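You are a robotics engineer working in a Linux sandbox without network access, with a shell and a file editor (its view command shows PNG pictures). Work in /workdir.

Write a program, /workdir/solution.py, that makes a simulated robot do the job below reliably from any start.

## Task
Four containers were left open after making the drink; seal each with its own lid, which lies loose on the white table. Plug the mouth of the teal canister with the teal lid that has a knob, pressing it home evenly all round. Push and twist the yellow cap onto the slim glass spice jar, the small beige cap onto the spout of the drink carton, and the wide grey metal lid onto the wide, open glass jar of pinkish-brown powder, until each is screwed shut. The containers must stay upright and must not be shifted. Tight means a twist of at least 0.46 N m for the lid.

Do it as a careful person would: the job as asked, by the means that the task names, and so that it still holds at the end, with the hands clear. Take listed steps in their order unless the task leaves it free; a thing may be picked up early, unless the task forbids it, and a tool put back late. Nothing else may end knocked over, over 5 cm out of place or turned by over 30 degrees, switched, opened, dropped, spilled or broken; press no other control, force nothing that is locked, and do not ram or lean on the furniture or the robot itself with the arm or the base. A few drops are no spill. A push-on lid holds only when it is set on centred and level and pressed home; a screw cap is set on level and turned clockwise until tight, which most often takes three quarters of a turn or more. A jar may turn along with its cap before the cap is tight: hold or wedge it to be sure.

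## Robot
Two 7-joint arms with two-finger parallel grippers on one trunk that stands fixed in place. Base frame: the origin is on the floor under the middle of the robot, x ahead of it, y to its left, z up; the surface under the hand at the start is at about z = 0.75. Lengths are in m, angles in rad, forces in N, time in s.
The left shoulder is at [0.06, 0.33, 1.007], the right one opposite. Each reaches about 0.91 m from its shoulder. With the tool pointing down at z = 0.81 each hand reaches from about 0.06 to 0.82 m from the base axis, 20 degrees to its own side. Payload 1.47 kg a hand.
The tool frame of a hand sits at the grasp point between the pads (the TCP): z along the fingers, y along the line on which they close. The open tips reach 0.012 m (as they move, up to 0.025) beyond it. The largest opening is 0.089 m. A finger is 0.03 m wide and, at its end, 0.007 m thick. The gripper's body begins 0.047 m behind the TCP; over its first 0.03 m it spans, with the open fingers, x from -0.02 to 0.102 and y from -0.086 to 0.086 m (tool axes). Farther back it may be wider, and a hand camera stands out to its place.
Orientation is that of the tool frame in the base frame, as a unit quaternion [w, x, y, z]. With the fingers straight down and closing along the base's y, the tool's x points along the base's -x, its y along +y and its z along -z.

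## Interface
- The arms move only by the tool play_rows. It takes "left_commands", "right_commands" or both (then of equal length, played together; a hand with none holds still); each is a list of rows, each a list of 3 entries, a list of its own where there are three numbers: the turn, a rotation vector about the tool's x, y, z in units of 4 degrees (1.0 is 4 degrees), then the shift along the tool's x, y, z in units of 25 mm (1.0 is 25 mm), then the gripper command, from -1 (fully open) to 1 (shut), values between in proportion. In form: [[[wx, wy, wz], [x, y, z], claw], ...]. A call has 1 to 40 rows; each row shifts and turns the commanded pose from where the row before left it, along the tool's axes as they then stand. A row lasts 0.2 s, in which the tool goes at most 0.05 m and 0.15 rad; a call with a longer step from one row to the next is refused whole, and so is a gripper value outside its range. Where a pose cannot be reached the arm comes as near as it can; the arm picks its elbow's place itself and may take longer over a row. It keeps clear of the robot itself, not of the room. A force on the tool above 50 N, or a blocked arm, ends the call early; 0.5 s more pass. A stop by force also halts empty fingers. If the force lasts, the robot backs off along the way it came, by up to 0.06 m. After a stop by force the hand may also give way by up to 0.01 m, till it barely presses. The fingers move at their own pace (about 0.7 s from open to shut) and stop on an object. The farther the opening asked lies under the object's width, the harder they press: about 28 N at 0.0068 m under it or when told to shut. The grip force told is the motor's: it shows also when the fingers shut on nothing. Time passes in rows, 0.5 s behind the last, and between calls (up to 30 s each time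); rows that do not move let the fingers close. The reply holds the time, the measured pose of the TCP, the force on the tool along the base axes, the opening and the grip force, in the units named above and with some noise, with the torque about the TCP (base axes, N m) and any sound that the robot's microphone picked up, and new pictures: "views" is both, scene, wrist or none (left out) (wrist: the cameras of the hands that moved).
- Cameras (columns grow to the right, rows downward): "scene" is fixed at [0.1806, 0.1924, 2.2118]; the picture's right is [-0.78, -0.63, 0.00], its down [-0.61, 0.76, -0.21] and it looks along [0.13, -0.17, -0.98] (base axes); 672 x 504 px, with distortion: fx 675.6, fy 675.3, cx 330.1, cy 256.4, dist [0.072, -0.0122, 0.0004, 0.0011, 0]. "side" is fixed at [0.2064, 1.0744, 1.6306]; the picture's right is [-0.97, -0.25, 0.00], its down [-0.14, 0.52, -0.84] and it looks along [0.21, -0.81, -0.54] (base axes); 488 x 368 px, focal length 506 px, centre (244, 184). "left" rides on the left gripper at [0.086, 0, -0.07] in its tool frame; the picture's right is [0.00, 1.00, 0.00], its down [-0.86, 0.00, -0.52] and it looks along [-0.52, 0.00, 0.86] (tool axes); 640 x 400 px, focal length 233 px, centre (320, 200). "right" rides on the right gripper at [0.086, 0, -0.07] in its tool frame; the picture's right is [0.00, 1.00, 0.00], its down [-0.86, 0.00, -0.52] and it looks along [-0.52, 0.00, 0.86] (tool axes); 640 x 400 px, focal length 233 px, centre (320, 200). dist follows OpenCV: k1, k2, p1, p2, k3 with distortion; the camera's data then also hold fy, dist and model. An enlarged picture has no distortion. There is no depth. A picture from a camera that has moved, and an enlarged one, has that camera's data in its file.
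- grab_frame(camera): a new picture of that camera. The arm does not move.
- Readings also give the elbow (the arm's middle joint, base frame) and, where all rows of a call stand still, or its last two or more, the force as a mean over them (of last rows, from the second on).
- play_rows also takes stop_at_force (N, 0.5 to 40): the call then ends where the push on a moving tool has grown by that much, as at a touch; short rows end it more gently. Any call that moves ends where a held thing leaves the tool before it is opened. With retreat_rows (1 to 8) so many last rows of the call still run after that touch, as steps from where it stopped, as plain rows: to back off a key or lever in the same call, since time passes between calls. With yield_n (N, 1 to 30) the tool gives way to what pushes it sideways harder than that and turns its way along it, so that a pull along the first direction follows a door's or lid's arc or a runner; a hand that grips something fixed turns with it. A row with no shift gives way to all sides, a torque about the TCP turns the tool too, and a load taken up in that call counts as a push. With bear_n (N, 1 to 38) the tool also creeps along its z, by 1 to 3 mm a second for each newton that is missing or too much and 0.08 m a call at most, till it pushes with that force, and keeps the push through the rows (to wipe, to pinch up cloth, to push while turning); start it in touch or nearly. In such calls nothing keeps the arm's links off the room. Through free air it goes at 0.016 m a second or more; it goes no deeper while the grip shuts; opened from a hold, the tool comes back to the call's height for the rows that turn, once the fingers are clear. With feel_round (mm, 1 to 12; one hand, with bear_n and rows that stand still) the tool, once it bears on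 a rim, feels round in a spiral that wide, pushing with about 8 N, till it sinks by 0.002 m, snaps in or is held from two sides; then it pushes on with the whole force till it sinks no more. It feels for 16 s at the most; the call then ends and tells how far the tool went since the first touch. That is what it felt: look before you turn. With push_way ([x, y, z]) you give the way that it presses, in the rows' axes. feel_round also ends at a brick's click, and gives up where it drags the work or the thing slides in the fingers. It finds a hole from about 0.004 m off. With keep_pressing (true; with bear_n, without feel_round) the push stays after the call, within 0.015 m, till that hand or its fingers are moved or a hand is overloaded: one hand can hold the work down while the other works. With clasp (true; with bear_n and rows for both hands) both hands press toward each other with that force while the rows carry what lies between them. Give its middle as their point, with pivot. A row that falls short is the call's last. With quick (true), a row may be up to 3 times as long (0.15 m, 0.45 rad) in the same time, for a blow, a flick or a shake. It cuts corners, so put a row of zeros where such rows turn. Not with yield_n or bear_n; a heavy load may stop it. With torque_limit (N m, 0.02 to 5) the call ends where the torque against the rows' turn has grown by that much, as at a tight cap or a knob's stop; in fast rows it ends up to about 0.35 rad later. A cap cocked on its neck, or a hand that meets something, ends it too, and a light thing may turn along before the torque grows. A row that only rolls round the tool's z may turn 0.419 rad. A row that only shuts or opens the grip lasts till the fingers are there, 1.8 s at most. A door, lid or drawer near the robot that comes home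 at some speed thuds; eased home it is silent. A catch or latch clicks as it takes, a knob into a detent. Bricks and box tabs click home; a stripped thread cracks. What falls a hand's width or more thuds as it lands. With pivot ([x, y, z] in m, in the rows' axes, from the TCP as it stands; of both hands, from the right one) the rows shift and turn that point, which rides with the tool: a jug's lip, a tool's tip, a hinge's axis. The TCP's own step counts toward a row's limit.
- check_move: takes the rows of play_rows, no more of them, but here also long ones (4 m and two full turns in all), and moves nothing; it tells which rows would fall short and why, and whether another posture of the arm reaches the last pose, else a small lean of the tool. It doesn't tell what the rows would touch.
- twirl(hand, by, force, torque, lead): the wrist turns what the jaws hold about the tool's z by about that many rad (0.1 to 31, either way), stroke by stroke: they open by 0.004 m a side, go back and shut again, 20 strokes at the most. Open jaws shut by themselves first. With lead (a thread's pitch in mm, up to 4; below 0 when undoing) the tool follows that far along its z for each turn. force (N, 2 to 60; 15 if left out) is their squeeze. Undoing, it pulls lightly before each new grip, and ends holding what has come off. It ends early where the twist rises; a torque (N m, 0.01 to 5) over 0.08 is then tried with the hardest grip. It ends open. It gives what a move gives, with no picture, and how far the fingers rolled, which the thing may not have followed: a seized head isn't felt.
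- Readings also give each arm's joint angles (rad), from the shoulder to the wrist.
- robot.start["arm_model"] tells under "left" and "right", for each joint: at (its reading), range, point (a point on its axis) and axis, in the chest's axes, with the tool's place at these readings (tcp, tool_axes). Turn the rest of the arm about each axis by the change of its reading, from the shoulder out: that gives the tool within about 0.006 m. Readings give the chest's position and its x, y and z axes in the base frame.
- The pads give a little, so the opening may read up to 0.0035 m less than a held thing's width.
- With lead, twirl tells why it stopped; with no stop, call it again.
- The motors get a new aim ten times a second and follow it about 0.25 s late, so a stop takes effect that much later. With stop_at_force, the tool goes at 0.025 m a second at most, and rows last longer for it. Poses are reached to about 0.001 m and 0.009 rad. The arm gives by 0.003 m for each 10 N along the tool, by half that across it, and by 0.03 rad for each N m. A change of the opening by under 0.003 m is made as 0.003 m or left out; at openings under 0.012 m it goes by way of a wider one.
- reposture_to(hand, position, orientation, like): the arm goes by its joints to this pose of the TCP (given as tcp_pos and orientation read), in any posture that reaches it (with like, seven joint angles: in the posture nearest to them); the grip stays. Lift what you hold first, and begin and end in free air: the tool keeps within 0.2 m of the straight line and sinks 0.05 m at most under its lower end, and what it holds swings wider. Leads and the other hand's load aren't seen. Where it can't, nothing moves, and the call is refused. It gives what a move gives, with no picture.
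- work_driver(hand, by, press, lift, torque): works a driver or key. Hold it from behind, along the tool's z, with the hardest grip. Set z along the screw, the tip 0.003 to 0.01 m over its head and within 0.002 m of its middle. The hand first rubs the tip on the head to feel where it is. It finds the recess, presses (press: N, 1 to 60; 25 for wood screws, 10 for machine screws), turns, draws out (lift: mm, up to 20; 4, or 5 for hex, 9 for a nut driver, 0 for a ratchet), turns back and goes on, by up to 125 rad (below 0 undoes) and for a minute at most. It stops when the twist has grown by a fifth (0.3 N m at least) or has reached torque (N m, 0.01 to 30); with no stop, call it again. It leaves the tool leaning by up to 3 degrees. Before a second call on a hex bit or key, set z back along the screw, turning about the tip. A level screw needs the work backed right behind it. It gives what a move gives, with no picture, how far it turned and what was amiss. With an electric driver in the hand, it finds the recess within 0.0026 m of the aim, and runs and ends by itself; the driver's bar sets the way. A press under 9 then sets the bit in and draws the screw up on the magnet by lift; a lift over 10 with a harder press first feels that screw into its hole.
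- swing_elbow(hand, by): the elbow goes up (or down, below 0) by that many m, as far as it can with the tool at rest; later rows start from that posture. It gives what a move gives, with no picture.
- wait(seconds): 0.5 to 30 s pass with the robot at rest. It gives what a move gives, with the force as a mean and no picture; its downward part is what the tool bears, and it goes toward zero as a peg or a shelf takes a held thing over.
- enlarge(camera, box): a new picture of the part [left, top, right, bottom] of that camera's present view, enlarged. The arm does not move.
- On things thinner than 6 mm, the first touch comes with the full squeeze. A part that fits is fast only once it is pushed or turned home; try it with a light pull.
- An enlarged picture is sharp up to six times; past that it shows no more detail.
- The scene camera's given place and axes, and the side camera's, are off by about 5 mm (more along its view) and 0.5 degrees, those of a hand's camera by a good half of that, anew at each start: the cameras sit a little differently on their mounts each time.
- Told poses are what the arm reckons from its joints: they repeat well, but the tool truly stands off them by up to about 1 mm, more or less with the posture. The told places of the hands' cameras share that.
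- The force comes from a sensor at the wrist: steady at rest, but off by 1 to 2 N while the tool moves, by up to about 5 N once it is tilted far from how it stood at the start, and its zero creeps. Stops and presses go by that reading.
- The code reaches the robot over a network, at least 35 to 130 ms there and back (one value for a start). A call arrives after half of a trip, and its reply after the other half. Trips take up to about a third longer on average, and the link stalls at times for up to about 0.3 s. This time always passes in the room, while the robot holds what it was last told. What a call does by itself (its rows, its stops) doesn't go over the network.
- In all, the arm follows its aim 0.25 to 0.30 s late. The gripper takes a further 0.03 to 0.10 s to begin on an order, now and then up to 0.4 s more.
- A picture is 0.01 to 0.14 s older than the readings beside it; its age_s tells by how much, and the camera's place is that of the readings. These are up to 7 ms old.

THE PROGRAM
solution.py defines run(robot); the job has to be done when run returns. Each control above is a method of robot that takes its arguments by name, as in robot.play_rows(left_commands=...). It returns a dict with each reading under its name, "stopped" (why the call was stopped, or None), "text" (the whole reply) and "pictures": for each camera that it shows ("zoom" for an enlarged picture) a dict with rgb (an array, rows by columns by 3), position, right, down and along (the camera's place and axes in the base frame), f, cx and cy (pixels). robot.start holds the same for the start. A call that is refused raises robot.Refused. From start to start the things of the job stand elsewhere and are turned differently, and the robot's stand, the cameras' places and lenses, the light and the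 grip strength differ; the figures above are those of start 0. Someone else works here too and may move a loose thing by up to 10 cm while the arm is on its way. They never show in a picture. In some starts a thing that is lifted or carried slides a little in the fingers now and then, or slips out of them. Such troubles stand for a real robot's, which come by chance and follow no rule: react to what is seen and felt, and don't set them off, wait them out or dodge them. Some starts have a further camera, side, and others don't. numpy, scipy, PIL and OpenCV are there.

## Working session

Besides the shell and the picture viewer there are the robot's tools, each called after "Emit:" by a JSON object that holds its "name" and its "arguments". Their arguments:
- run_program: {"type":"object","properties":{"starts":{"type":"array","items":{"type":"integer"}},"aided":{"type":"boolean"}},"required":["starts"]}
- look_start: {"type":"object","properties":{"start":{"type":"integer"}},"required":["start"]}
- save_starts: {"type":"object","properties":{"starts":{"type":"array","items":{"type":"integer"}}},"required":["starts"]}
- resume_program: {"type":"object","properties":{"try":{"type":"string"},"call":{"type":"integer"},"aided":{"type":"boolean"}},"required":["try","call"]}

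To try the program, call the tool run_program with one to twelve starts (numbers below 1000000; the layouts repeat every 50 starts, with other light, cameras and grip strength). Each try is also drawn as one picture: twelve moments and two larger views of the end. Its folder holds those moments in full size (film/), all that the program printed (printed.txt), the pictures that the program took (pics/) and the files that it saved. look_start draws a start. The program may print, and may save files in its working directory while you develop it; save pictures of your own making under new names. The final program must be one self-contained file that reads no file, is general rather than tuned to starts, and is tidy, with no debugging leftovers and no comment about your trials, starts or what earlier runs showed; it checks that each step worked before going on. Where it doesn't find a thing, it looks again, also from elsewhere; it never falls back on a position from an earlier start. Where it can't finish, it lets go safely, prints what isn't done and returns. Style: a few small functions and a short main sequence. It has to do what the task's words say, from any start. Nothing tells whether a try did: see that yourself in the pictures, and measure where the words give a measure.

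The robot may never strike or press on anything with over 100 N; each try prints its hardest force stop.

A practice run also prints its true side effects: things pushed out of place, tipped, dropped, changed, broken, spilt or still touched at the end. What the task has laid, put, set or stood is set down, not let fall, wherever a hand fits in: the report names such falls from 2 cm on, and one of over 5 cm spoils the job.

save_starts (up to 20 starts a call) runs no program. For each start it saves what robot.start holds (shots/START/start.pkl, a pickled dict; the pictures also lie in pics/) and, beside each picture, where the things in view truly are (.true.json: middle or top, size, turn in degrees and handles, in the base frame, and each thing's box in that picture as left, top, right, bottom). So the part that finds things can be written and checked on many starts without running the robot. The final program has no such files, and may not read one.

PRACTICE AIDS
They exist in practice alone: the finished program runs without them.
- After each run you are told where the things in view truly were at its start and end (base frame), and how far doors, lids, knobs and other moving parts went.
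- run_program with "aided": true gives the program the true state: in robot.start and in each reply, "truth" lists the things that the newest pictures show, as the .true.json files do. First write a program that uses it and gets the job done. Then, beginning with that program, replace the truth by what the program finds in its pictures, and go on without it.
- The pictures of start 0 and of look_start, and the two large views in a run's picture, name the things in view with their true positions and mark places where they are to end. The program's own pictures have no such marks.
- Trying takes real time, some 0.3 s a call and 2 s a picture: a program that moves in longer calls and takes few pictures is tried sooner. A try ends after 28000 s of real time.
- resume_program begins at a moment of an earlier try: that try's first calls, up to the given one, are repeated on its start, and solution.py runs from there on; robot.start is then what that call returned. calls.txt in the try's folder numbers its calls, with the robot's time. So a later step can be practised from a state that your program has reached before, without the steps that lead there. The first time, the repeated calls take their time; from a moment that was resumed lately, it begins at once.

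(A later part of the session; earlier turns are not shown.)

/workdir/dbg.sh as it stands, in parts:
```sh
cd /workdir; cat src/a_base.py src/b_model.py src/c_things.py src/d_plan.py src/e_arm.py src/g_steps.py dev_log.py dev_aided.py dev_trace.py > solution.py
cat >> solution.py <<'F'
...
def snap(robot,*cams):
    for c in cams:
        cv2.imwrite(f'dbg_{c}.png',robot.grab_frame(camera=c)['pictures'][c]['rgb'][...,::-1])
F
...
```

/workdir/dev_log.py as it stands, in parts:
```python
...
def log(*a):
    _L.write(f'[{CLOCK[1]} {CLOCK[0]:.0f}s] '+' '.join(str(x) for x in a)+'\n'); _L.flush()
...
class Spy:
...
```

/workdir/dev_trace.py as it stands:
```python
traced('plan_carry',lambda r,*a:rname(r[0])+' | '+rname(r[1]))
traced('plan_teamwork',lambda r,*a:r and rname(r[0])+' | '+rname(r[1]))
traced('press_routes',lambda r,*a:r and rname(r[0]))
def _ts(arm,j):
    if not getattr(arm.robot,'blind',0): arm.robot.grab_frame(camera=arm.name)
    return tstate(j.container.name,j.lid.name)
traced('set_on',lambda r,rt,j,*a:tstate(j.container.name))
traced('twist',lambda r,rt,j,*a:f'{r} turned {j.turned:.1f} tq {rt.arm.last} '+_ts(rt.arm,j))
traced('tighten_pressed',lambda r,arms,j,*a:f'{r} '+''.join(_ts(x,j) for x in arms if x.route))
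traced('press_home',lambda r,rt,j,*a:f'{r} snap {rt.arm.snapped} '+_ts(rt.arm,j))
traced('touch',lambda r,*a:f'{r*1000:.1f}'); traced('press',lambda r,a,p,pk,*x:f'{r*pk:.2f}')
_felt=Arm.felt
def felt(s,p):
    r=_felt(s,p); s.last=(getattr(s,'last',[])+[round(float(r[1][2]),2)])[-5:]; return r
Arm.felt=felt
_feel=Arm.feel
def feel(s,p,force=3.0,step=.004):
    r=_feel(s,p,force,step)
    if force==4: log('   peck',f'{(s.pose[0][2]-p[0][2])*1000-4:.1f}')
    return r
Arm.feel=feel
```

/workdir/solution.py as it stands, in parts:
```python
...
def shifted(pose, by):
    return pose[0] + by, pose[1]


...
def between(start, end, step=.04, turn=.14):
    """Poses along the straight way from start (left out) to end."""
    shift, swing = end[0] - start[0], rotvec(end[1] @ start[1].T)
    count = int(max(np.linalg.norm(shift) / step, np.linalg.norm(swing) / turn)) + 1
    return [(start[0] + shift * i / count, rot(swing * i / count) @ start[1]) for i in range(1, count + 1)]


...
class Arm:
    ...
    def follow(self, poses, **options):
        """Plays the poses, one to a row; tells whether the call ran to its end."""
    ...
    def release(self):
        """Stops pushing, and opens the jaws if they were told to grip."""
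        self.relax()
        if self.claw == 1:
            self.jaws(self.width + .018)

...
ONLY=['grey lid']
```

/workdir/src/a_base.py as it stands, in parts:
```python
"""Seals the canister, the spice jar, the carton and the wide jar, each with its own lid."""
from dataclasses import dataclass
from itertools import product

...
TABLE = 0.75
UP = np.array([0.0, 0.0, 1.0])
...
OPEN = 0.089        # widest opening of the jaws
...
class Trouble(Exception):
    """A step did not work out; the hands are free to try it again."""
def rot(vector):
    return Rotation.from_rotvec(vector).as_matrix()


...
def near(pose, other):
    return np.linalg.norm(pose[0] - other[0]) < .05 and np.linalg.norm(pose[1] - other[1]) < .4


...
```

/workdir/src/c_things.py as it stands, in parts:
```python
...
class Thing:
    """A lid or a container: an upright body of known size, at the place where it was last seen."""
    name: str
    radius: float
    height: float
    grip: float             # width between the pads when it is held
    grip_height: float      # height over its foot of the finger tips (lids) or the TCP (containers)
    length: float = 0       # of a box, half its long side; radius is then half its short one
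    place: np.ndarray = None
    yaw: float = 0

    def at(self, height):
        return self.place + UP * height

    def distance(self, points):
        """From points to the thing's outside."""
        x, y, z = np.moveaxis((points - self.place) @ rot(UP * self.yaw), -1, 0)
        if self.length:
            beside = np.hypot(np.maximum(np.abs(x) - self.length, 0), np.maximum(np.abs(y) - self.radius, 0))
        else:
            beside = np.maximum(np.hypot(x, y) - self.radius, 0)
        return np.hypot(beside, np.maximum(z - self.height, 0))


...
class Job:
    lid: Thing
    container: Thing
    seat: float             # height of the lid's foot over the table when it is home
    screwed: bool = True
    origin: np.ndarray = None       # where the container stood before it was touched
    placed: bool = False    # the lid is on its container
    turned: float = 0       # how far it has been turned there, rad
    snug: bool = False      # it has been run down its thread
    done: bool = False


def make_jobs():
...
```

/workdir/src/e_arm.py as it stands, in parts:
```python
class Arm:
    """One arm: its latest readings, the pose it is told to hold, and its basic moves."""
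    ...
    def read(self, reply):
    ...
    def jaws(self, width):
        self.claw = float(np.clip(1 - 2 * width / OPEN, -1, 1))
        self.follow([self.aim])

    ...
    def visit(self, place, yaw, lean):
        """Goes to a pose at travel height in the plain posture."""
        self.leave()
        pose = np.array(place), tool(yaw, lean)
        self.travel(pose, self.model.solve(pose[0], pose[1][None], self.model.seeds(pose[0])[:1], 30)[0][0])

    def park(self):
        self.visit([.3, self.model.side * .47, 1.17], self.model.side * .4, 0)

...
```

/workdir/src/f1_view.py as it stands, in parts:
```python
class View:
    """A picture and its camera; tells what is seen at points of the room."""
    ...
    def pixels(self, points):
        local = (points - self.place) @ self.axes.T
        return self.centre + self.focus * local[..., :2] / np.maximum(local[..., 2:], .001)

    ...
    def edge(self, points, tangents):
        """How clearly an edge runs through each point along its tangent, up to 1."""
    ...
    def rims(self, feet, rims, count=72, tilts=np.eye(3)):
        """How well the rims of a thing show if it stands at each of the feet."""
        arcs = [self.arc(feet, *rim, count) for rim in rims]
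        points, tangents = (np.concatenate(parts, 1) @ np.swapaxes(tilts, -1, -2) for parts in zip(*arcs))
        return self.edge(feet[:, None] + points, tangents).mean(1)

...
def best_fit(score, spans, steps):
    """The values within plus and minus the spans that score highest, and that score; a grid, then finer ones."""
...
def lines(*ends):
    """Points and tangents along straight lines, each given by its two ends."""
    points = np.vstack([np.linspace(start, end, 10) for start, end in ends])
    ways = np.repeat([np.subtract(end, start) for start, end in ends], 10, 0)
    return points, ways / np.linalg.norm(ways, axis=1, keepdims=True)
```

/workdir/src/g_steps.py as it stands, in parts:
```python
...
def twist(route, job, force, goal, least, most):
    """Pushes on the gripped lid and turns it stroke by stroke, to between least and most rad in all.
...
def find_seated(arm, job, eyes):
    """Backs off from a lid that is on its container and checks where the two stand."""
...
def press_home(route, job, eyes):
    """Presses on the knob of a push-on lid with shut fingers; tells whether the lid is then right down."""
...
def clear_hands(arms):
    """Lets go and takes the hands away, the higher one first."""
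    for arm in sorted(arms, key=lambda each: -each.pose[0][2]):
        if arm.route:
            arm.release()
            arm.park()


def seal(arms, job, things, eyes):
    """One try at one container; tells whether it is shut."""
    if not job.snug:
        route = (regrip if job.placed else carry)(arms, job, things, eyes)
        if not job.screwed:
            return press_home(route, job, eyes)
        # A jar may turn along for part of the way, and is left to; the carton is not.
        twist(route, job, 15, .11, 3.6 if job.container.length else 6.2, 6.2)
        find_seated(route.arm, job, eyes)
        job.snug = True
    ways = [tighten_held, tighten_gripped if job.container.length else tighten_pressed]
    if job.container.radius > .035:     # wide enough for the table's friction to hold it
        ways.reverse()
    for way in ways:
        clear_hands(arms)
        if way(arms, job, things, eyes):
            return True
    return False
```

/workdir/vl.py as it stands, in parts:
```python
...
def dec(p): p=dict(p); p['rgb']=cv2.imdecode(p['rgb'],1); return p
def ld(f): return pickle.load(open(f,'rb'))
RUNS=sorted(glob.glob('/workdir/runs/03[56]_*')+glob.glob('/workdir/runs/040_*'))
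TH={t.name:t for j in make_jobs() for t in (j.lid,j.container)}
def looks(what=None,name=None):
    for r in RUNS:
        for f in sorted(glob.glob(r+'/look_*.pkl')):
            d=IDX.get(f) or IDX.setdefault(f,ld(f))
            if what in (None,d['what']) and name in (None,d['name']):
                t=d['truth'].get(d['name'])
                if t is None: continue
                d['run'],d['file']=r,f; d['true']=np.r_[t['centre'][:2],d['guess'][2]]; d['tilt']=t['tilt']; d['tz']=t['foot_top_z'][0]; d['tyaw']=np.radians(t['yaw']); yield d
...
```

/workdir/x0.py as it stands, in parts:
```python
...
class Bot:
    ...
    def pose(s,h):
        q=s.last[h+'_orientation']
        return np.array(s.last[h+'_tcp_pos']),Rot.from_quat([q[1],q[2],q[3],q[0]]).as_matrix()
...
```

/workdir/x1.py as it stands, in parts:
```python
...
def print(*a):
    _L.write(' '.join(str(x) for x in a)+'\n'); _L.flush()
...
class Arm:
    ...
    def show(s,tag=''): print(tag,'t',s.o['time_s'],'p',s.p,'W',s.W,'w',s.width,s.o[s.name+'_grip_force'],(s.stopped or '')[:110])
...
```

```bash
cd /workdir; cat > v16.py <<'E'
from vl import *
CAL=ld('cal.pkl'); ims=[]; n='wide jar'
def draw(v,pic,c,rims,R,size=400):
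    u=v.pixels(c+UP*np.mean([r[1] for r in rims])); k=size/2/np.linalg.norm(v.pixels(c+UP*rims[0][1]+R*v.axes[0])-v.pixels(c+UP*rims[0][1]))
    im=cv2.warpAffine(dec(pic)['rgb'][...,::-1],np.array([[k,0,size/2-k*u[0]],[0,k,size/2-k*u[1]]]),(size,size),flags=cv2.INTER_CUBIC)
    for r in rims:
        for p in v.pixels(c+v.arc(c[None],*r,48)[0][0]): cv2.circle(im,tuple(((p-u)*k+size/2+.5).astype(int).tolist()),1,(0,0,255),-1)
    return im
if __name__=='__main__':
  for d in looks('loc',n):
    v=View(dec(d['zoom']),d['pose'][1]@CAL[d['run'],d['arm']]); y=d['pose'][1][:,1]; h=np.cross(UP,y)
    o,s=best_fit(lambda o:v.rims(d['true']+o,RIMS[n]),[.008,.008,0],[.0006,.0006,1]); print(d['run'][-7:],round(o@h*1000,1),end=' ')
    ims.append((abs(o@h),draw(v,d['zoom'],d['true']+o,RIMS[n],.042)))
  ims.sort(key=lambda x:-x[0]); cv2.imwrite('v/a.png',np.hstack([ims[i][1] for i in (0,2,3,4)]))
E
python v16.py
```

```text
start15 -0.2 start15 -0.0 start32 0.8 _start7 -0.1 _start9 -1.2 _start0 -0.8 start10 -1.6 start12 4.1 start13 -1.4 start22 1.7 start24 0.2 start26 -0.8 start29 0.8 start30 -1.5 _start4 2.5 start59 -0.1 start65 -0.7 start65 -0.8 start12 4.7 start12 3.4 start24 0.2 start29 1.2 start30 -1.9 start59 0.8 start65 -0.8 
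```

View /workdir/v/a.png

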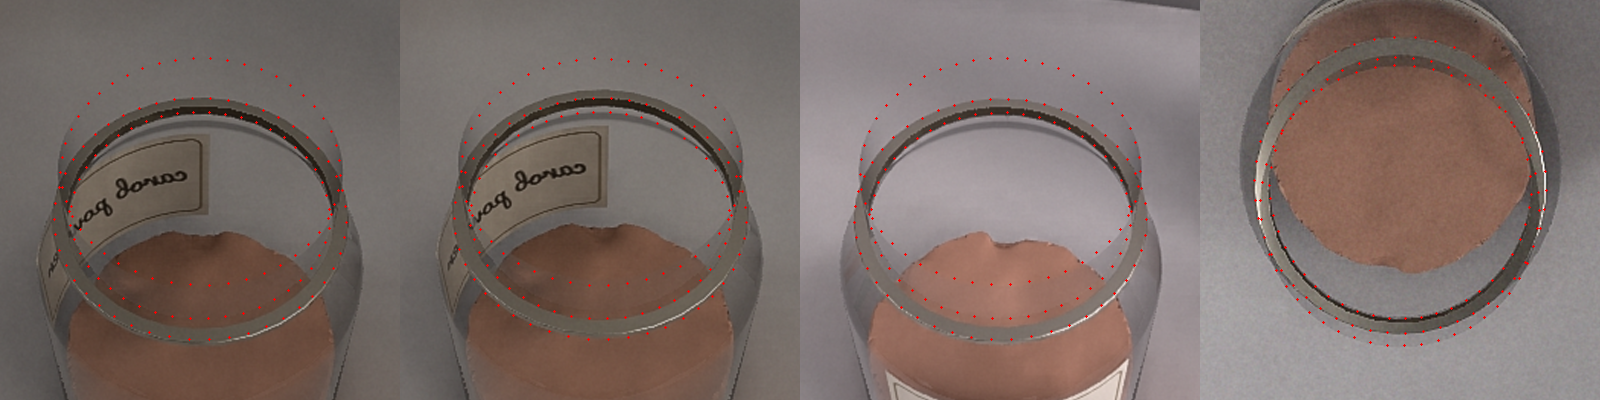

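```bash
cd /workdir; cp -r src old/src3; cat > src/f2_eyes.py <<'E'
class Eyes:
    """Finds things with the hand cameras."""
    GRID = np.moveaxis(np.mgrid[.15:1.05:.003, -.55:.55:.003], 0, -1)

    def __init__(self, robot, arms):
        self.robot, self.asides = robot, cycle((.2, .08, .32))
        self.mounts = {arm: (View(robot.start["pictures"][arm.name]), arm.pose) for arm in arms}
        self.offsets = {arm: (np.zeros(3), 0) for arm in arms}      # where each camera really sits, and how surely

    def view(self, arm, point, radius):
        """An enlarged view of what lies round a point."""
        mount, (place, axes) = self.mounts[arm]
        point = place + axes @ ((point - arm.pose[0]) @ arm.pose[1])
        middle, half = mount.pixels(point), mount.focus * radius / ((point - mount.place) @ mount.axes[2])
        size = 2 * mount.centre + 1
        box = np.r_[np.clip(middle - half, 0, size - 40), np.clip(middle + half, 40, size)].astype(int).tolist()
        return View(self.robot.enlarge(camera=arm.name, box=box)["pictures"]["zoom"], arm.pose[1] @ self.offsets[arm][0])

    def calibrate(self, arm):
        """Finds how far the camera sits from its told place, by the outline of the open fingers."""
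        view, (place, axes) = self.view(arm, arm.pose[0], .065), arm.pose
        finger = FINGER + [0, arm.width / 2, 0]
        points, tangents = lines(*place + np.vstack([finger, finger * [1, -1, 1]]) @ axes.T)
        more, score = best_fit(lambda by: view.edge(points - (by @ axes.T)[:, None], tangents).mean(1), [.011] * 3, [.0007] * 3)
        if score > self.offsets[arm][1]:
            self.offsets[arm] = self.offsets[arm][0] + more, score

    def overview(self, arms):
        """Four views of the table, each time from other places."""
        aside, pictures = next(self.asides), []
        for arm in arms:
            arm.jaws(OPEN)
            for ahead, height, lean in ((.62, 1.15, .6), (.36, 1.2, .2)):
                arm.visit([ahead, aside * arm.model.side, height], 0, lean)
                if self.offsets[arm][1] < .72:
                    self.calibrate(arm)
                pictures.append((self.robot.grab_frame(camera=arm.name)["pictures"][arm.name], arm, arm.pose[1]))
            arm.park()
        return [View(picture, axes @ self.offsets[arm][0], .9) for picture, arm, axes in pictures]

    def search(self, views, thing, level, near=None):
        """The likeliest place of a thing whose foot is at a level, its score, and whether it stands out."""
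        feet = np.insert(self.GRID, 2, level, -1)
        scores = np.zeros((len(views),) + feet.shape[:2])
        for view, score in zip(views, scores):
            score += 1 if near is None else np.linalg.norm(self.GRID - near[:2], axis=-1) < .12
            for arc in HUES[thing.name][:None if level == TABLE else 1]:
                score[score > .1] *= view.hue(feet[score > .1], *arc)
            score[score <= .1] = 0
            score[score > 0] = np.sqrt(score[score > 0]) * view.rims(feet[score > 0], RIMS[thing.name], 16)
            score[:] = cv2.dilate(score, np.ones((3, 3)))
        total = cv2.GaussianBlur(np.sort(scores, 0)[-2:].mean(0), (0, 0), 1)
        for place in thing.missed:
            total[np.linalg.norm(self.GRID - place[:2], axis=-1) < .015] *= .7
        place = feet.reshape(-1, 3)[total.argmax()]
        rival = total[np.linalg.norm(feet - place, axis=-1) > .025].max()
        return place, total.max(), total.max() > max(.16, 1.25 * rival)

    def survey(self, arms, jobs):
        """Finds the lids and containers of the jobs; looks again from elsewhere while any is in doubt."""
        views = []
        for _ in range(3):
            views += self.overview(arms)
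            if all([self.identify(views, job) for job in jobs]):
                return

    def identify(self, views, job):
        """Places a job's lid and container as the views show them; tells whether that is sure."""
        lid, container = job.lid, job.container
        if job.placed:
            found = {lid: self.search(views, lid, TABLE + job.seat, lid.place)}
        else:
            found = {thing: self.search(views, thing, TABLE) for thing in (lid, container)}
        for thing, (place, score, _) in found.items():
            thing.seen = score > .1
            if thing.seen and (thing.place is None or np.linalg.norm(place - thing.place) > .01):
                thing.place = place
        if job.placed:
            container.place = lid.at(-job.seat)
        if container.length and container.seen:
            self.fit_yaw(views, container, .003)
        return all(sure for _, _, sure in found.values())

    def fit_yaw(self, views, box, slack):
        """Turns a box to where the edges of its top show best."""
        corners = np.array([[1, 1], [1, -1], [-1, -1], [-1, 1]]) * [box.length, box.radius]
        corners = np.insert(corners, 2, box.height - .011, 1)
        points, tangents = lines(*zip(corners, np.roll(corners, 1, 0)))
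        yaws = np.radians(np.arange(0, 180, 1.5))
        turns = rot(-UP * yaws[:, None])
        places = box.place + slack * np.array(list(product(*[(-1, -.5, 0, .5, 1)] * 2, [0])))[:, None, None]
        scores = sum(view.edge(places + points @ turns, tangents @ turns).mean(-1).max(0) for view in views)
        box.yaw = yaws[scores.argmax()]

    def find_yaw(self, arm, box):
        self.fit_yaw([self.view(arm, box.at(box.height), box.length + .025)], box, .0015)

    def locate(self, arm, thing):
        """Finds exactly where a thing is that should be in front of the hand."""
        view = self.view(arm, thing.at(thing.height), max(thing.radius, .02) + .022)
        sight = thing.at(thing.height) - view.place
        slope, sideways = -sight[2] / np.linalg.norm(sight), np.cross(sight, UP) / np.hypot(*sight[:2])
        if slope < .1:      # rims that are seen edge on tell nothing
            return
        ways = np.array([sideways, np.cross(sideways, UP) if slope > .6 else UP])
        shift, score = best_fit(lambda by: view.rims(thing.place + by @ ways, RIMS[thing.name]), [.015] * 2, [.0006] * 2)
        if score < (.22 if slope > .6 else .15) or np.linalg.norm(shift) > .015:
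            thing.missed.append(thing.place)
            raise Trouble(f"the {thing.name} is not where it was seen before")
        thing.place = thing.place + shift @ ways * [1, 1, 0]

    def in_hand(self, arm, lid, foot, axes):
        """Finds how a held lid has slid; gives its foot in the hand, and the tool axes that bring it level."""
        foot, across = arm.pose[0] + arm.pose[1] @ foot, arm.pose[1][:, 1]
        view, ways = self.view(arm, foot + UP * lid.height / 2, lid.radius + .02), np.array([np.cross(across, UP), across, UP])

        def score(by):
            seen = view.rims(foot + by[:, :3] @ ways, RIMS[lid.name], tilts=rot(by[:, 3:] * across))
            return seen - np.minimum(np.abs(by[:, 2:]), [.004, .1]) @ [10, .17]

        by, best = best_fit(score, [.008, .001, .008, .16], [.0008, .001, .0008, .04])
        if best < .18:
            raise Trouble(f"the {lid.name} has slipped in the fingers")
        return (foot + by[:3] @ ways - arm.pose[0]) @ arm.pose[1], rot(-by[3] * across) @ axes


E
cat > src/h_run.py <<'E'
def attempt(arms, job, jobs, eyes, look_first):
    """One try at a job, which ends with the hands clear; tells whether trying again could help."""
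    try:
        if look_first:
            eyes.survey(arms, [each for each in jobs if each is job or not each.placed])
        for thing in (job.lid, job.container):
            if not thing.seen:
                raise Trouble(f"the {thing.name} is not to be seen")
        things = [thing for each in jobs for thing in (each.lid, each.container) if thing.place is not None]
        job.done = seal(arms, job, things, eyes)
        job.fault = f"the {job.lid.name} is on, but did not prove to be {'tight' if job.screwed else 'home'}"
        again = not (job.done or job.screwed)
    except (Trouble, eyes.robot.Refused) as trouble:
        job.fault, again = str(trouble), True
    clear_hands(arms)
    return again


def run(robot):
    arms, jobs = [Arm(robot, "left"), Arm(robot, "right")], make_jobs()
    eyes, look_first = Eyes(robot, arms), True
    for job in jobs:
        for _ in range(6):
            look_first = attempt(arms, job, jobs, eyes, look_first)
            if not look_first:
                break
    for job in jobs:
        print(f"{job.container.name}: " + ("sealed" if job.done else f"not done: {job.fault}"))
E
python - <<'E'
import re
def sub(f,a,b):
    s=open(f).read(); assert a in s,(f,a); open(f,'w').write(s.replace(a,b))
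sub('src/a_base.py','import dataclass\nfrom itertools import product','import dataclass, field\nfrom itertools import cycle, product')
sub('src/c_things.py','    yaw: float = 0\n','    yaw: float = 0\n    seen: bool = False      # the last survey found it\n    missed: list = field(default_factory=list)      # places where a close look did not\n')
sub('src/c_things.py','    snug: bool = False      # it has been run down its thread\n    done: bool = False\n','    done: bool = False\n    fault: str = ""\n')
s=open('src/g_steps.py').read()
a=s.index('    if not job.snug:'); b=s.index('    ways = [tighten_held')
s=s[:a]+'''    route = (regrip if job.placed else carry)(arms, job, things, eyes)
    if not job.screwed:
        return press_home(route, job, eyes)
    # A jar may turn along for part of the way, and is left to; the carton is not.
    twist(route, job, 15, .11, 3.6 if job.container.length else 6.2, 6.2)
    find_seated(route.arm, job, eyes)
'''+s[b:]
s=re.sub(r"        log\('   steer'.*\n",'',s)
open('src/g_steps.py','w').write(s.rstrip()+'\n\n\n')
E
cat > v17.py <<'E'
from vl import *
exec(open('src/f2_eyes.py').read())
CAL=ld('cal.pkl'); E=Eyes(None,[]); S={}
for r in RUNS[:16]:
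    d=ld(r+'/survey_01.pkl'); T=d['truth']; vs=[View(dec(v['pic']),v['pose'][1]@CAL[r,v['arm']],.9) for v in d['views']]
    for n in sys.argv[1:] or TH:
        t=TH[n]
        if n not in T: continue
        p,s,sure=E.search(vs,t,TABLE); e=np.linalg.norm(p[:2]-T[n]['centre'][:2])*1000; S.setdefault(n,[]).append((s,sure,e))
        if n=='carton': t.place=p; E.fit_yaw(vs,t,.003); print(round((np.degrees(t.yaw)-T[n]['yaw']+90)%180-90),end=' ')
for n,a in S.items(): a=np.array(a); print(n,np.sort(a[:,0])[:3],'unsure',(a[:,1]==0).sum(),np.sort(a[:,2])[-2:])
E
time python v17.py
```

```text
2 0 0 -2 3 0 2 -2 2 -2 -2 -2 1 38 2 0 teal lid [0.51 0.51 0.53] unsure 0 [3.16 4.12]
canister [0.06 0.26 0.26] unsure 1 [3.61 4.12]
yellow cap [0.46 0.49 0.49] unsure 0 [4.12 4.47]
spice jar [0.17 0.18 0.19] unsure 0 [4.   4.47]
beige cap [0.36 0.37 0.4 ] unsure 0 [4.12 6.32]
carton [0.03 0.16 0.18] unsure 1 [  5.   978.43]
grey lid [0.33 0.33 0.34] unsure 0 [5. 7.]
wide jar [0.15 0.2  0.21] unsure 1 [3.61 4.24]
real	1m52.303s
user	1m41.266s
sys	0m13.442s
```

```bash
cd /workdir; python - <<'E'
def sub(f,a,b):
    s=open(f).read(); assert a in s,(f,a); open(f,'w').write(s.replace(a,b))
sub('src/g_steps.py','''        if arm.route:
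            arm.release()
            arm.park()
''','''        for _ in range(3 * bool(arm.route)):
            try:
                arm.release()
                arm.park()
                break
            except Trouble:
                arm.follow(between(arm.pose, shifted(arm.pose, UP * .05)))
''')
E
cat > dev_eyes.py <<'E'
def _err(t): return (t.place[:2]-TRUTH[t.name]['centre'][:2])*1000 if t.name in TRUTH and t.place is not None else None
_bf=best_fit
def best_fit(*a):
    r=_bf(*a); best_fit.last=r; return r
def wrap(name,show):
    f=getattr(Eyes,name)
    def g(s,*a):
        try: r=f(s,*a)
        except Trouble: log('   FAILED',name,best_fit.last); raise
        log('   '+name,show(s,r,*a)); return r
    setattr(Eyes,name,g)
wrap('calibrate',lambda s,r,a:f'{np.round(s.offsets[a][0]*1000,1)} {best_fit.last[1]:.2f}')
wrap('search',lambda s,r,v,t,*a:f"{t.name} {r[1]:.2f} {r[2]} {np.round((r[0][:2]-TRUTH[t.name]['centre'][:2])*1000) if t.name in TRUTH else '?'}")
wrap('locate',lambda s,r,a,t:f'{t.name} {np.round(_err(t),1)} {best_fit.last[1]:.2f}')
wrap('fit_yaw',lambda s,r,v,t,*a:f"{(np.degrees(t.yaw)-TRUTH[t.name]['yaw']+90)%180-90:.0f}")
wrap('in_hand',lambda s,r,a,t,*x:f"{np.round(best_fit.last[0]*[1000,1000,1000,57],1)} {best_fit.last[1]:.2f} err {np.round((a.pose[0]+a.pose[1]@r[0]+UP*t.height/2-TRUTH[t.name]['centre'])*1000,1)} tilt {TRUTH[t.name]['tilt']}")
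_attempt=attempt
def attempt(arms,job,*a):
    if ONLY and job.lid.name not in ONLY: return a[-1]
    r=_attempt(arms,job,*a); log('JOB' if job.done else 'TROUBLE',job.lid.name,job.done,'' if job.done else job.fault); return r
_run=run
def run(robot):
    try: _run(Spy(robot))
    except Exception: log(traceback.format_exc())
E
cat > build_dev.sh <<'E'
cd /workdir; cat src/[a-h]*.py dev_log.py dev_trace.py dev_eyes.py > solution.py; echo "ONLY=${1:-[]}" >> solution.py; python -c "import ast;ast.parse(open('/workdir/solution.py').read())"
E
sh build_dev.sh; cat sm.py
```

```text
import sys,glob,re
for d in sorted(glob.glob(f'/workdir/runs/{sys.argv[1]}_*')):
    out=d.split('_')[-1]+': '; pk=0
    for l in open(d+'/log.txt'):
        l=re.sub(r'^\[\d+ \d+s\] *','',l.strip())
        if l.startswith('peck'): pk+=1
        elif l.startswith('set_on'): out+=f'pk{pk} '; pk=0
        elif l.startswith('twist'):
            m=re.match(r"twist (\w+) turned (\S+) tq \[(.*?)\]",l); r=re.search(r'rel (\d+)',l); out+=f"tw{m[1][0]}{m[2]}:{m[3].split(', ')[-1]}@{r[1] if r else '?'} "
        elif l.startswith('press '): out+='p'+l.split()[1]+' '
        elif l.startswith('tighten_pressed'): r=re.search(r'rel (\d+)',l); out+=f"@{r[1] if r else '?'} "
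        elif l.startswith('JOB'): out+=('OK' if 'True' in l else 'FAIL')+' | '
        elif l.startswith(('TROUBLE','REFUSED','Trace')) or ('TEXT' in l and 'snap' not in l): out+='\n     '+l[:150]+'\n     '
    print(out)
```

Emit:
{"name": "run_program", "arguments": {"starts": [1,2,3,6,8,11], "aided": true}}

```text
start 1: the program ran to its end; ended at 1268 s after 791 calls; force stops 1, the hardest at 50 N; side effects: none; picture: runs/041_start1/film.png
truly, at the start (base frame, m): canister middle [0.412, 0.208, 0.817], turned 117.0 degrees; spice jar middle [0.422, 0.096, 0.8], turned 167.0 degrees; almond drink carton middle [0.344, -0.147, 0.851], turned -139.0 degrees; carob jar middle [0.762, 0.26, 0.801], turned 161.0 degrees; lid middle [0.55, 0.268, 0.759], turned -90.0 degrees; lid middle [0.48, -0.232, 0.755], turned -90.0 degrees; lid middle [0.63, 0.358, 0.757], turned -90.0 degrees
truly, at the end (base frame, m): canister middle [0.412, 0.208, 0.817], turned 117.0 degrees; spice jar middle [0.421, 0.095, 0.8], turned 153.0 degrees; almond drink carton middle [0.346, -0.147, 0.851], turned 124.0 degrees; carob jar middle [0.763, 0.26, 0.801], turned 33.0 degrees; lid middle [0.412, 0.208, 0.893], turned -90.0 degrees
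truly, parts that move: kitchen scale tare button slides from 0 (shut) to 2 (open) mm: -0 at the start, -0 to -0 on the way, -0 at the end; syrup bottle flip lid turns from 0 (shut) to 150 (open) degrees: -0 at the start, -0 to -0 on the way, -0 at the end
canister: sealed
spice jar: not done: the yellow cap is not where it was seen before
carton: not done: the beige cap is not between the fingers
wide jar: sealed

start 2: the program ran to its end; ended at 879 s after 593 calls; force stops 0; side effects: none; picture: runs/041_start2/film.png
truly, at the start (base frame, m): canister middle [0.361, -0.186, 0.817], turned -3.0 degrees; spice jar middle [0.593, 0.155, 0.8], turned 2.0 degrees; almond drink carton middle [0.335, -0.072, 0.851], turned 89.0 degrees; carob jar middle [0.764, 0.221, 0.801], turned -25.0 degrees; lid middle [0.424, -0.28, 0.755], turned -90.0 degrees; lid middle [0.494, 0.22, 0.759], turned -90.0 degrees
truly, at the end (base frame, m): canister middle [0.361, -0.186, 0.817], turned -3.0 degrees; spice jar middle [0.592, 0.156, 0.8], turned -31.0 degrees; almond drink carton middle [0.335, -0.071, 0.851], turned 89.0 degrees; carob jar middle [0.764, 0.221, 0.801], turned -171.0 degrees; lid middle [0.361, -0.186, 0.893], turned -120.0 degrees
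truly, parts that move: kitchen scale tare button slides from 0 (shut) to 2 (open) mm: -0 at the start, -0 to -0 on the way, -0 at the end; syrup bottle flip lid turns from 0 (shut) to 150 (open) degrees: -0 at the start, -0 to -0 on the way, -0 at the end
canister: sealed
spice jar: sealed
carton: sealed
wide jar: sealed

start 3: the program ran to its end; ended at 591 s after 374 calls; force stops 0; side effects: none; picture: runs/041_start3/film.png
truly, at the start (base frame, m): canister middle [0.397, -0.083, 0.817], turned -64.0 degrees; spice jar middle [0.427, 0.182, 0.8], turned 40.0 degrees; almond drink carton middle [0.597, -0.148, 0.851], turned 130.0 degrees; carob jar middle [0.84, 0.169, 0.801], turned -68.0 degrees; lid middle [0.43, -0.254, 0.755], turned -90.0 degrees; lid middle [0.5, 0.246, 0.759], turned -90.0 degrees
truly, at the end (base frame, m): canister middle [0.396, -0.083, 0.817], turned -64.0 degrees; spice jar middle [0.421, 0.186, 0.8], turned -70.0 degrees; almond drink carton middle [0.598, -0.147, 0.851], turned 129.0 degrees; carob jar middle [0.841, 0.175, 0.801], turned 143.0 degrees; lid middle [0.421, 0.186, 0.845], turned -169.0 degrees
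truly, parts that move: syrup bottle flip lid turns from 0 (shut) to 150 (open) degrees: -0 at the start, -0 to -0 on the way, -0 at the end; kitchen scale tare button slides from 0 (shut) to 2 (open) mm: -0 at the start, -0 to -0 on the way, -0 at the end
canister: sealed
spice jar: sealed
carton: sealed
wide jar: sealed

start 6: the program ran to its end; ended at 619 s after 371 calls; force stops 0; side effects: none; picture: runs/041_start6/film.png
truly, at the start (base frame, m): canister middle [0.289, -0.202, 0.817], turned -176.0 degrees; spice jar middle [0.549, 0.167, 0.8], turned 137.0 degrees; almond drink carton middle [0.445, -0.179, 0.851], turned 55.0 degrees; carob jar middle [0.854, 0.263, 0.801], turned 45.0 degrees; lid middle [0.476, 0.22, 0.759], turned -90.0 degrees; lid middle [0.556, 0.31, 0.757], turned -90.0 degrees; lid middle [0.406, -0.28, 0.755], turned -90.0 degrees; lid middle [0.626, 0.04, 0.772], turned -90.0 degrees
truly, at the end (base frame, m): canister middle [0.289, -0.202, 0.817], turned -176.0 degrees; spice jar middle [0.554, 0.167, 0.8], turned 26.0 degrees; almond drink carton middle [0.443, -0.178, 0.851], turned 54.0 degrees; carob jar middle [0.852, 0.262, 0.801], turned -100.0 degrees; lid middle [0.289, -0.202, 0.894], turned -90.0 degrees; lid middle [0.443, -0.178, 0.951], turned 28.0 degrees
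truly, parts that move: syrup bottle flip lid turns from 0 (shut) to 150 (open) degrees: -0 at the start, -0 to -0 on the way, -0 at the end; kitchen scale tare button slides from 0 (shut) to 2 (open) mm: -0 at the start, -0 to -0 on the way, -0 at the end
canister: sealed
spice jar: sealed
carton: sealed
wide jar: sealed

start 8: the program ran to its end; ended at 622 s after 416 calls; force stops 0; side effects: none; picture: runs/041_start8/film.png
truly, at the start (base frame, m): canister middle [0.413, 0.032, 0.817], turned -13.0 degrees; spice jar middle [0.573, 0.207, 0.8], turned 53.0 degrees; almond drink carton middle [0.616, -0.164, 0.851], turned 68.0 degrees; carob jar middle [0.874, 0.236, 0.801], turned 38.0 degrees; lid middle [0.434, -0.28, 0.755], turned -90.0 degrees; lid middle [0.504, 0.22, 0.759], turned -90.0 degrees
truly, at the end (base frame, m): canister middle [0.413, 0.032, 0.817], turned -13.0 degrees; spice jar middle [0.568, 0.207, 0.8], turned -57.0 degrees; almond drink carton middle [0.616, -0.165, 0.851], turned 66.0 degrees; carob jar middle [0.88, 0.232, 0.801], turned -78.0 degrees
truly, parts that move: syrup bottle flip lid turns from 0 (shut) to 150 (open) degrees: -0 at the start, -0 to -0 on the way, -0 at the end; kitchen scale tare button slides from 0 (shut) to 2 (open) mm: -0 at the start, -0 to -0 on the way, -0 at the end
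canister: sealed
spice jar: sealed
carton: sealed
wide jar: not done: the grey lid is on, but did not prove to be tight

start 11: the program ran to its end; ended at 603 s after 369 calls; force stops 0; side effects: none; picture: runs/041_start11/film.png
truly, at the start (base frame, m): canister middle [0.449, -0.004, 0.817], turned 7.0 degrees; spice jar middle [0.611, 0.205, 0.8], turned -6.0 degrees; almond drink carton middle [0.383, -0.194, 0.851], turned 52.0 degrees; carob jar middle [0.779, 0.176, 0.801], turned 10.0 degrees; lid middle [0.459, -0.28, 0.755], turned -90.0 degrees
truly, at the end (base frame, m): canister middle [0.449, -0.004, 0.817], turned 7.0 degrees; spice jar middle [0.615, 0.208, 0.8], turned -96.0 degrees; almond drink carton middle [0.384, -0.195, 0.851], turned 51.0 degrees; carob jar middle [0.779, 0.179, 0.801], turned -117.0 degrees; lid middle [0.384, -0.195, 0.951], turned -64.0 degrees
truly, parts that move: syrup bottle flip lid turns from 0 (shut) to 150 (open) degrees: -0 at the start, -0 to -0 on the way, -0 at the end; kitchen scale tare button slides from 0 (shut) to 2 (open) mm: -0 at the start, -0 to -0 on the way, -0 at the end
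canister: sealed
spice jar: sealed
carton: sealed
wide jar: sealed
```

```bash
cd /workdir; cat > sm.py <<'E'
import sys,glob,re
for d in sorted(glob.glob(f'/workdir/runs/{sys.argv[1]}_*')):
    out=d.split('_')[-1]+': '; pk=0; sv=0
    for l in open(d+'/log.txt'):
        l=re.sub(r'^\[\d+ \d+s\] *','',l.strip())
        if l.startswith('peck'): pk+=1
        elif l.startswith('search') and ' False ' in l: out+='?'+l[7:].replace(' False','')+' '
        elif l.startswith('set_on'): out+=f'pk{pk} '; pk=0
        elif l.startswith('twist'):
            m=re.match(r"twist (\w+) turned (\S+) tq \[(.*?)\]",l); r=re.search(r'rel (\d+)',l); out+=f"tw{m[1][0]}{m[2]}:{m[3].split(', ')[-1]}@{r[1] if r else '?'} "
        elif l.startswith('press '): out+='p'+l.split()[1]+' '
        elif l.startswith('tighten_pressed'): r=re.search(r'rel (\d+)',l); out+=f"@{r[1] if r else '?'} "
        elif l.startswith('JOB'): out+='OK | '
        elif l.startswith(('TROUBLE','REFUSED','Trace','FAILED')) or ('TEXT' in l and 'snap' not in l): out+=(f'pk{pk}' if pk else '')+'\n     '+l[:130]+'\n     '; pk=0
    print(re.sub(r'\n\s*\n','\n',out))
E
python sm.py 041
```

```text
start1: ?spice jar 0.16 [ 1. -1.] ?grey lid 0.16 [  3. -17.] ?wide jar 0.26 [ 0. -3.] pk1 p-0.00 OK | pk8 
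     TROUBLE yellow cap False the yellow cap is not between the fingers
     ?yellow cap 0.03 [12. 60.] ?grey lid 0.16 [  3. -17.] ?yellow cap 0.03 [12. 60.] ?wide jar 0.24 [ 0. -3.] ?wide jar 0.25 [ 0. -3.] 
     FAILED locate (array([ 0.0165, -0.0155]), np.float64(0.062554039245843))
     TROUBLE yellow cap False the yellow cap is not where it was seen before
     ?yellow cap 0.16 [ 9. 48.] ?yellow cap 0.22 [ 9. -6.] ?yellow cap 0.22 [ 9. -6.] 
     FAILED locate (array([0.0126, 0.0119]), np.float64(0.08228436527922414))
     TROUBLE yellow cap False the yellow cap is not where it was seen before
     ?yellow cap 0.15 [ 9. 48.] ?wide jar 0.24 [ 0. -3.] ?wide jar 0.25 [ 0. -3.] 
     FAILED locate (array([0.0079, 0.0121]), np.float64(0.12868324854570937))
     TROUBLE yellow cap False the yellow cap is not where it was seen before
     ?yellow cap 0.15 [ 9. 45.] ?yellow cap 0.16 [ 9. 45.] ?wide jar 0.24 [0. 0.] ?wide jar 0.25 [0. 0.] 
     FAILED locate (array([0.0161, 0.0097]), np.float64(0.14120967712828736))
     TROUBLE yellow cap False the yellow cap is not where it was seen before
     ?yellow cap 0.13 [ 51. -24.] ?yellow cap 0.16 [51. -6.] ?wide jar 0.25 [ 0. -3.] ?yellow cap 0.16 [51. -6.] ?wide jar 0.25 [ 0. -3.] 
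     FAILED locate (array([-0.0129,  0.0025]), np.float64(0.03990171794949458))
     TROUBLE yellow cap False the yellow cap is not where it was seen before
     pk1 twF6.2:0.03@13 
     TEXT: play_rows ['stops so far: 1, the hardest at 50 N', 'stopped in row 2 (left hand): the force on the tool passed its limit at 
     TEXT: play_rows ['heard: thud']
     TROUBLE beige cap False the beige cap is not between the fingers
     ?grey lid 0.13 [  6. -17.] 
     TROUBLE beige cap False the beige cap is not between the fingers
     ?beige cap 0.24 [ -40. -109.] ?wide jar 0.25 [ 0. -3.] ?wide jar 0.26 [ 0. -3.] 
     TROUBLE beige cap False the beige cap is not between the fingers
     TROUBLE beige cap False the beige cap is not between the fingers
     ?grey lid 0.14 [  3. -17.] 
     TROUBLE beige cap False the beige cap is not between the fingers
     TROUBLE beige cap False the beige cap is not between the fingers
     ?grey lid 0.14 [  6. -20.] pk1 twF6.2:0.08@210 p0.42 p0.35 @201 OK | 
start11: pk1 p0.01 OK | pk5 twF6.2:0.08@156 twT6.8:0.58@138 OK | pk3 twT4.4:0.12@265 twT4.9:0.58@245 OK | pk2 twT6.2:0.12@162 p0.21 p0.40 @155 OK | 
start2: ?canister 0.04 [-7. 11.] ?wide jar 0.32 [-2. -0.] ?wide jar 0.33 [-2. -0.] pk1 p0.01 OK | pk5 twF6.2:0.03@57 twT6.5:0.61@44 OK | pk40
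     TEXT: play_rows ['heard: thud', 'stopped in row 5 (right hand): the held thing left the tool; the commanded pose is now the measur
     TROUBLE beige cap False the right hand did not get where it was sent (stopped in row 5 (right hand): the held thing left the tool;
     pk1 twT4.4:0.16@300 twT4.9:0.61@279 OK | 
     TEXT: play_rows ['stopped in row 6 (left hand): the held thing left the tool; the commanded pose is now the measured one']
     TROUBLE grey lid False the left hand did not get where it was sent (stopped in row 6 (left hand): the held thing left the tool; th
     ?wide jar 0.27 [-2. -0.] pk1 twF6.2:0.06@18 p0.30 p0.30 p0.35 @9 OK | 
start3: pk1 
     TEXT: play_rows ['heard: pop']
     p0.00 OK | pk1 twF6.2:0.04@275 twT6.5:0.63@261 OK | pk1 twT4.4:0.15@260 twT4.8:0.57@241 OK | pk6 twT6.2:0.12@70 p0.12 p0.27 p0.59 @61 OK | 
start6: pk1 
     TEXT: play_rows ['heard: pop']
     p0.00 OK | pk1 twF6.2:0.07@91 twT6.5:0.54@77 OK | pk5 twT4.4:0.13@356 twT4.9:0.6@335 OK | pk3 twF6.2:0.01@50 p0.10 p0.24 p0.50 @38 OK | 
start8: pk1 p-0.01 OK | pk9 twF6.2:-0.05@343 twT6.5:0.55@330 OK | pk1 twT4.5:0.12@10 twT5.3:0.57@348 OK | pk7 twF6.2:0.1@57 p-0.04 p-0.01 p0.02 @47 
     TROUBLE grey lid False the grey lid is on, but did not prove to be tight
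     
```

```bash
cd /workdir; grep -v "search" runs/041_start1/log.txt | cut -c1-210 | sed -n '1,75p' | grep -v "FAILED\|not where"; ls runs/041_start1/pics | wc -l;  ls runs/041_start1/pics | sed -n '1,70p' | grep png | tr '\n' ' '
```

```text
[3 5s]    calibrate [-2.9 -1.9  1.5] 0.85
[10 14s]    calibrate [-0.8  2.7  0.5] 0.84
[14 18s]    fit_yaw -0
[26 40s]    fit_yaw -0
[38 66s]    fit_yaw -0
[38 66s] plan_carry l y340 l0 s0.0 1.0 | l y340 l0 s0.0 1.0
[42 89s]    locate teal lid [-0.3 -0.4] 0.64
[44 91s]    locate teal lid [-0.2 -0. ] 0.58
[53 104s]    locate canister [-1.1 -0.3] 0.40
[54 104s]    in_hand [ 1.1 -0.1 -0.8 -1.1] 0.45 err [-0.6  0.8 -0.7] tilt 0
[59 112s]    TEXT: play_rows ['heard: snap']
[59 112s]    peck -0.8
[59 112s] set_on cani [412 208 818] y117 t0
[63 116s]    locate teal lid [ 0.1 -0.3] 0.62
[69 122s] touch -0.1
[74 135s] press -0.00
[79 140s] touch 0.0
[79 140s] press_home True snap True cani [412 208 817] y117 t0 teal [412 208 893] y-90 t0 rel 153.0
[83 146s] JOB teal lid True 
[83 146s] plan_carry l y40 l0 s0.0 1.0 | l y290 l0 s0.6 1.0
[87 152s]    locate yellow cap [ 0.3 -1.4] 0.55
[89 154s]    locate yellow cap [ 0.  -1.3] 0.51
[98 167s]    locate spice jar [-0.   0.4] 0.58
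[99 167s]    in_hand [ 7.6 -0.9 -1.3  1.1] 0.40 err [-2.9  9.2 -5.3] tilt 0
[104 174s]    peck 8.4
[108 178s]    peck 8.7
[112 183s]    peck 8.7
[116 187s]    peck 9.8
[120 192s]    peck 8.8
[122 195s]    peck 8.6
[126 199s]    peck 8.6
[128 201s]    locate spice jar [0.1 0.6] 0.59
[129 201s]    in_hand [ 2.6  0.4 -1.2  0. ] 0.42 err [-3.3 10.7 -6.9] tilt 0
[132 206s]    peck 7.5
[132 206s] set_on spic [422  96 800] y167 t0
[145 224s] TROUBLE yellow cap False the yellow cap is not between the fingers
[157 238s]    fit_yaw 1
[169 259s]    fit_yaw -0
[181 282s]    fit_yaw -0
[200 320s]    fit_yaw 1
[212 337s]    fit_yaw -0
[224 358s]    fit_yaw -0
[243 398s]    fit_yaw 1
[255 415s]    fit_yaw -0
[267 439s]    fit_yaw -0
[286 478s]    fit_yaw 1
[298 498s]    fit_yaw -0
[310 520s]    fit_yaw -0
[329 560s]    fit_yaw 1
[341 580s]    fit_yaw -0
[353 602s]    fit_yaw 1
[372 638s]    fit_yaw 1
[372 638s] plan_carry r y10 l0 s0.0 1.0 | r y170 l0 s1.4 1.6
[376 647s]    locate beige cap [-0.  -0.7] 0.40
[378 648s]    locate beige cap [ 0.1 -0.3] 0.49
[387 662s]    locate carton [1.6 2.7] 0.71
[388 662s]    in_hand [  5.9   1.9  -5.  -11. ] 0.39 err [ 5.4  0.7 -4.9] tilt 1
[393 668s]    peck 4.2
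[393 668s] set_on cart [ 344 -147  851] y-139 t0
[460 773s] twist False turned 6.2 tq [0.04, 0.05, 0.06, 0.06, 0.03] cart [ 344 -146  851] y122 t0 beig [ 345 -140  955] y135 t45 rel 13.0
[462 774s]    locate beige cap [ 4.4 -1.2] 0.39
[463 774s]    fit_yaw 1
[466 781s] plan_teamwork r y123 l1.3 s0.0 0.5 | l y300 l0 s0.6 1.2
[470 791s]    locate beige cap [ 4.4 -1.2] 0.39
[479 803s]    locate beige cap [-11.4 -12.5] 0.32
332
000_left.png 000_right.png 000_scene.png 000_side.png 004_zoom.png 005_left.png 007_left.png 012_zoom.png 013_right.png 016_right.png 021_left.png 023_left.png 028_right.png 030_right.png 036_left.png 038_left.png 043_right.png 046_right.png 052_zoom.png 055_zoom.png 066_zoom.png 067_zoom.png 077_zoom.png 106_zoom.png 108_zoom.png 118_zoom.png 119_zoom.png 152_zoom.png 153_zoom.png 174_left.png 176_left.png 181_right.png 183_right.png 187_left.png 190_left.png 
```

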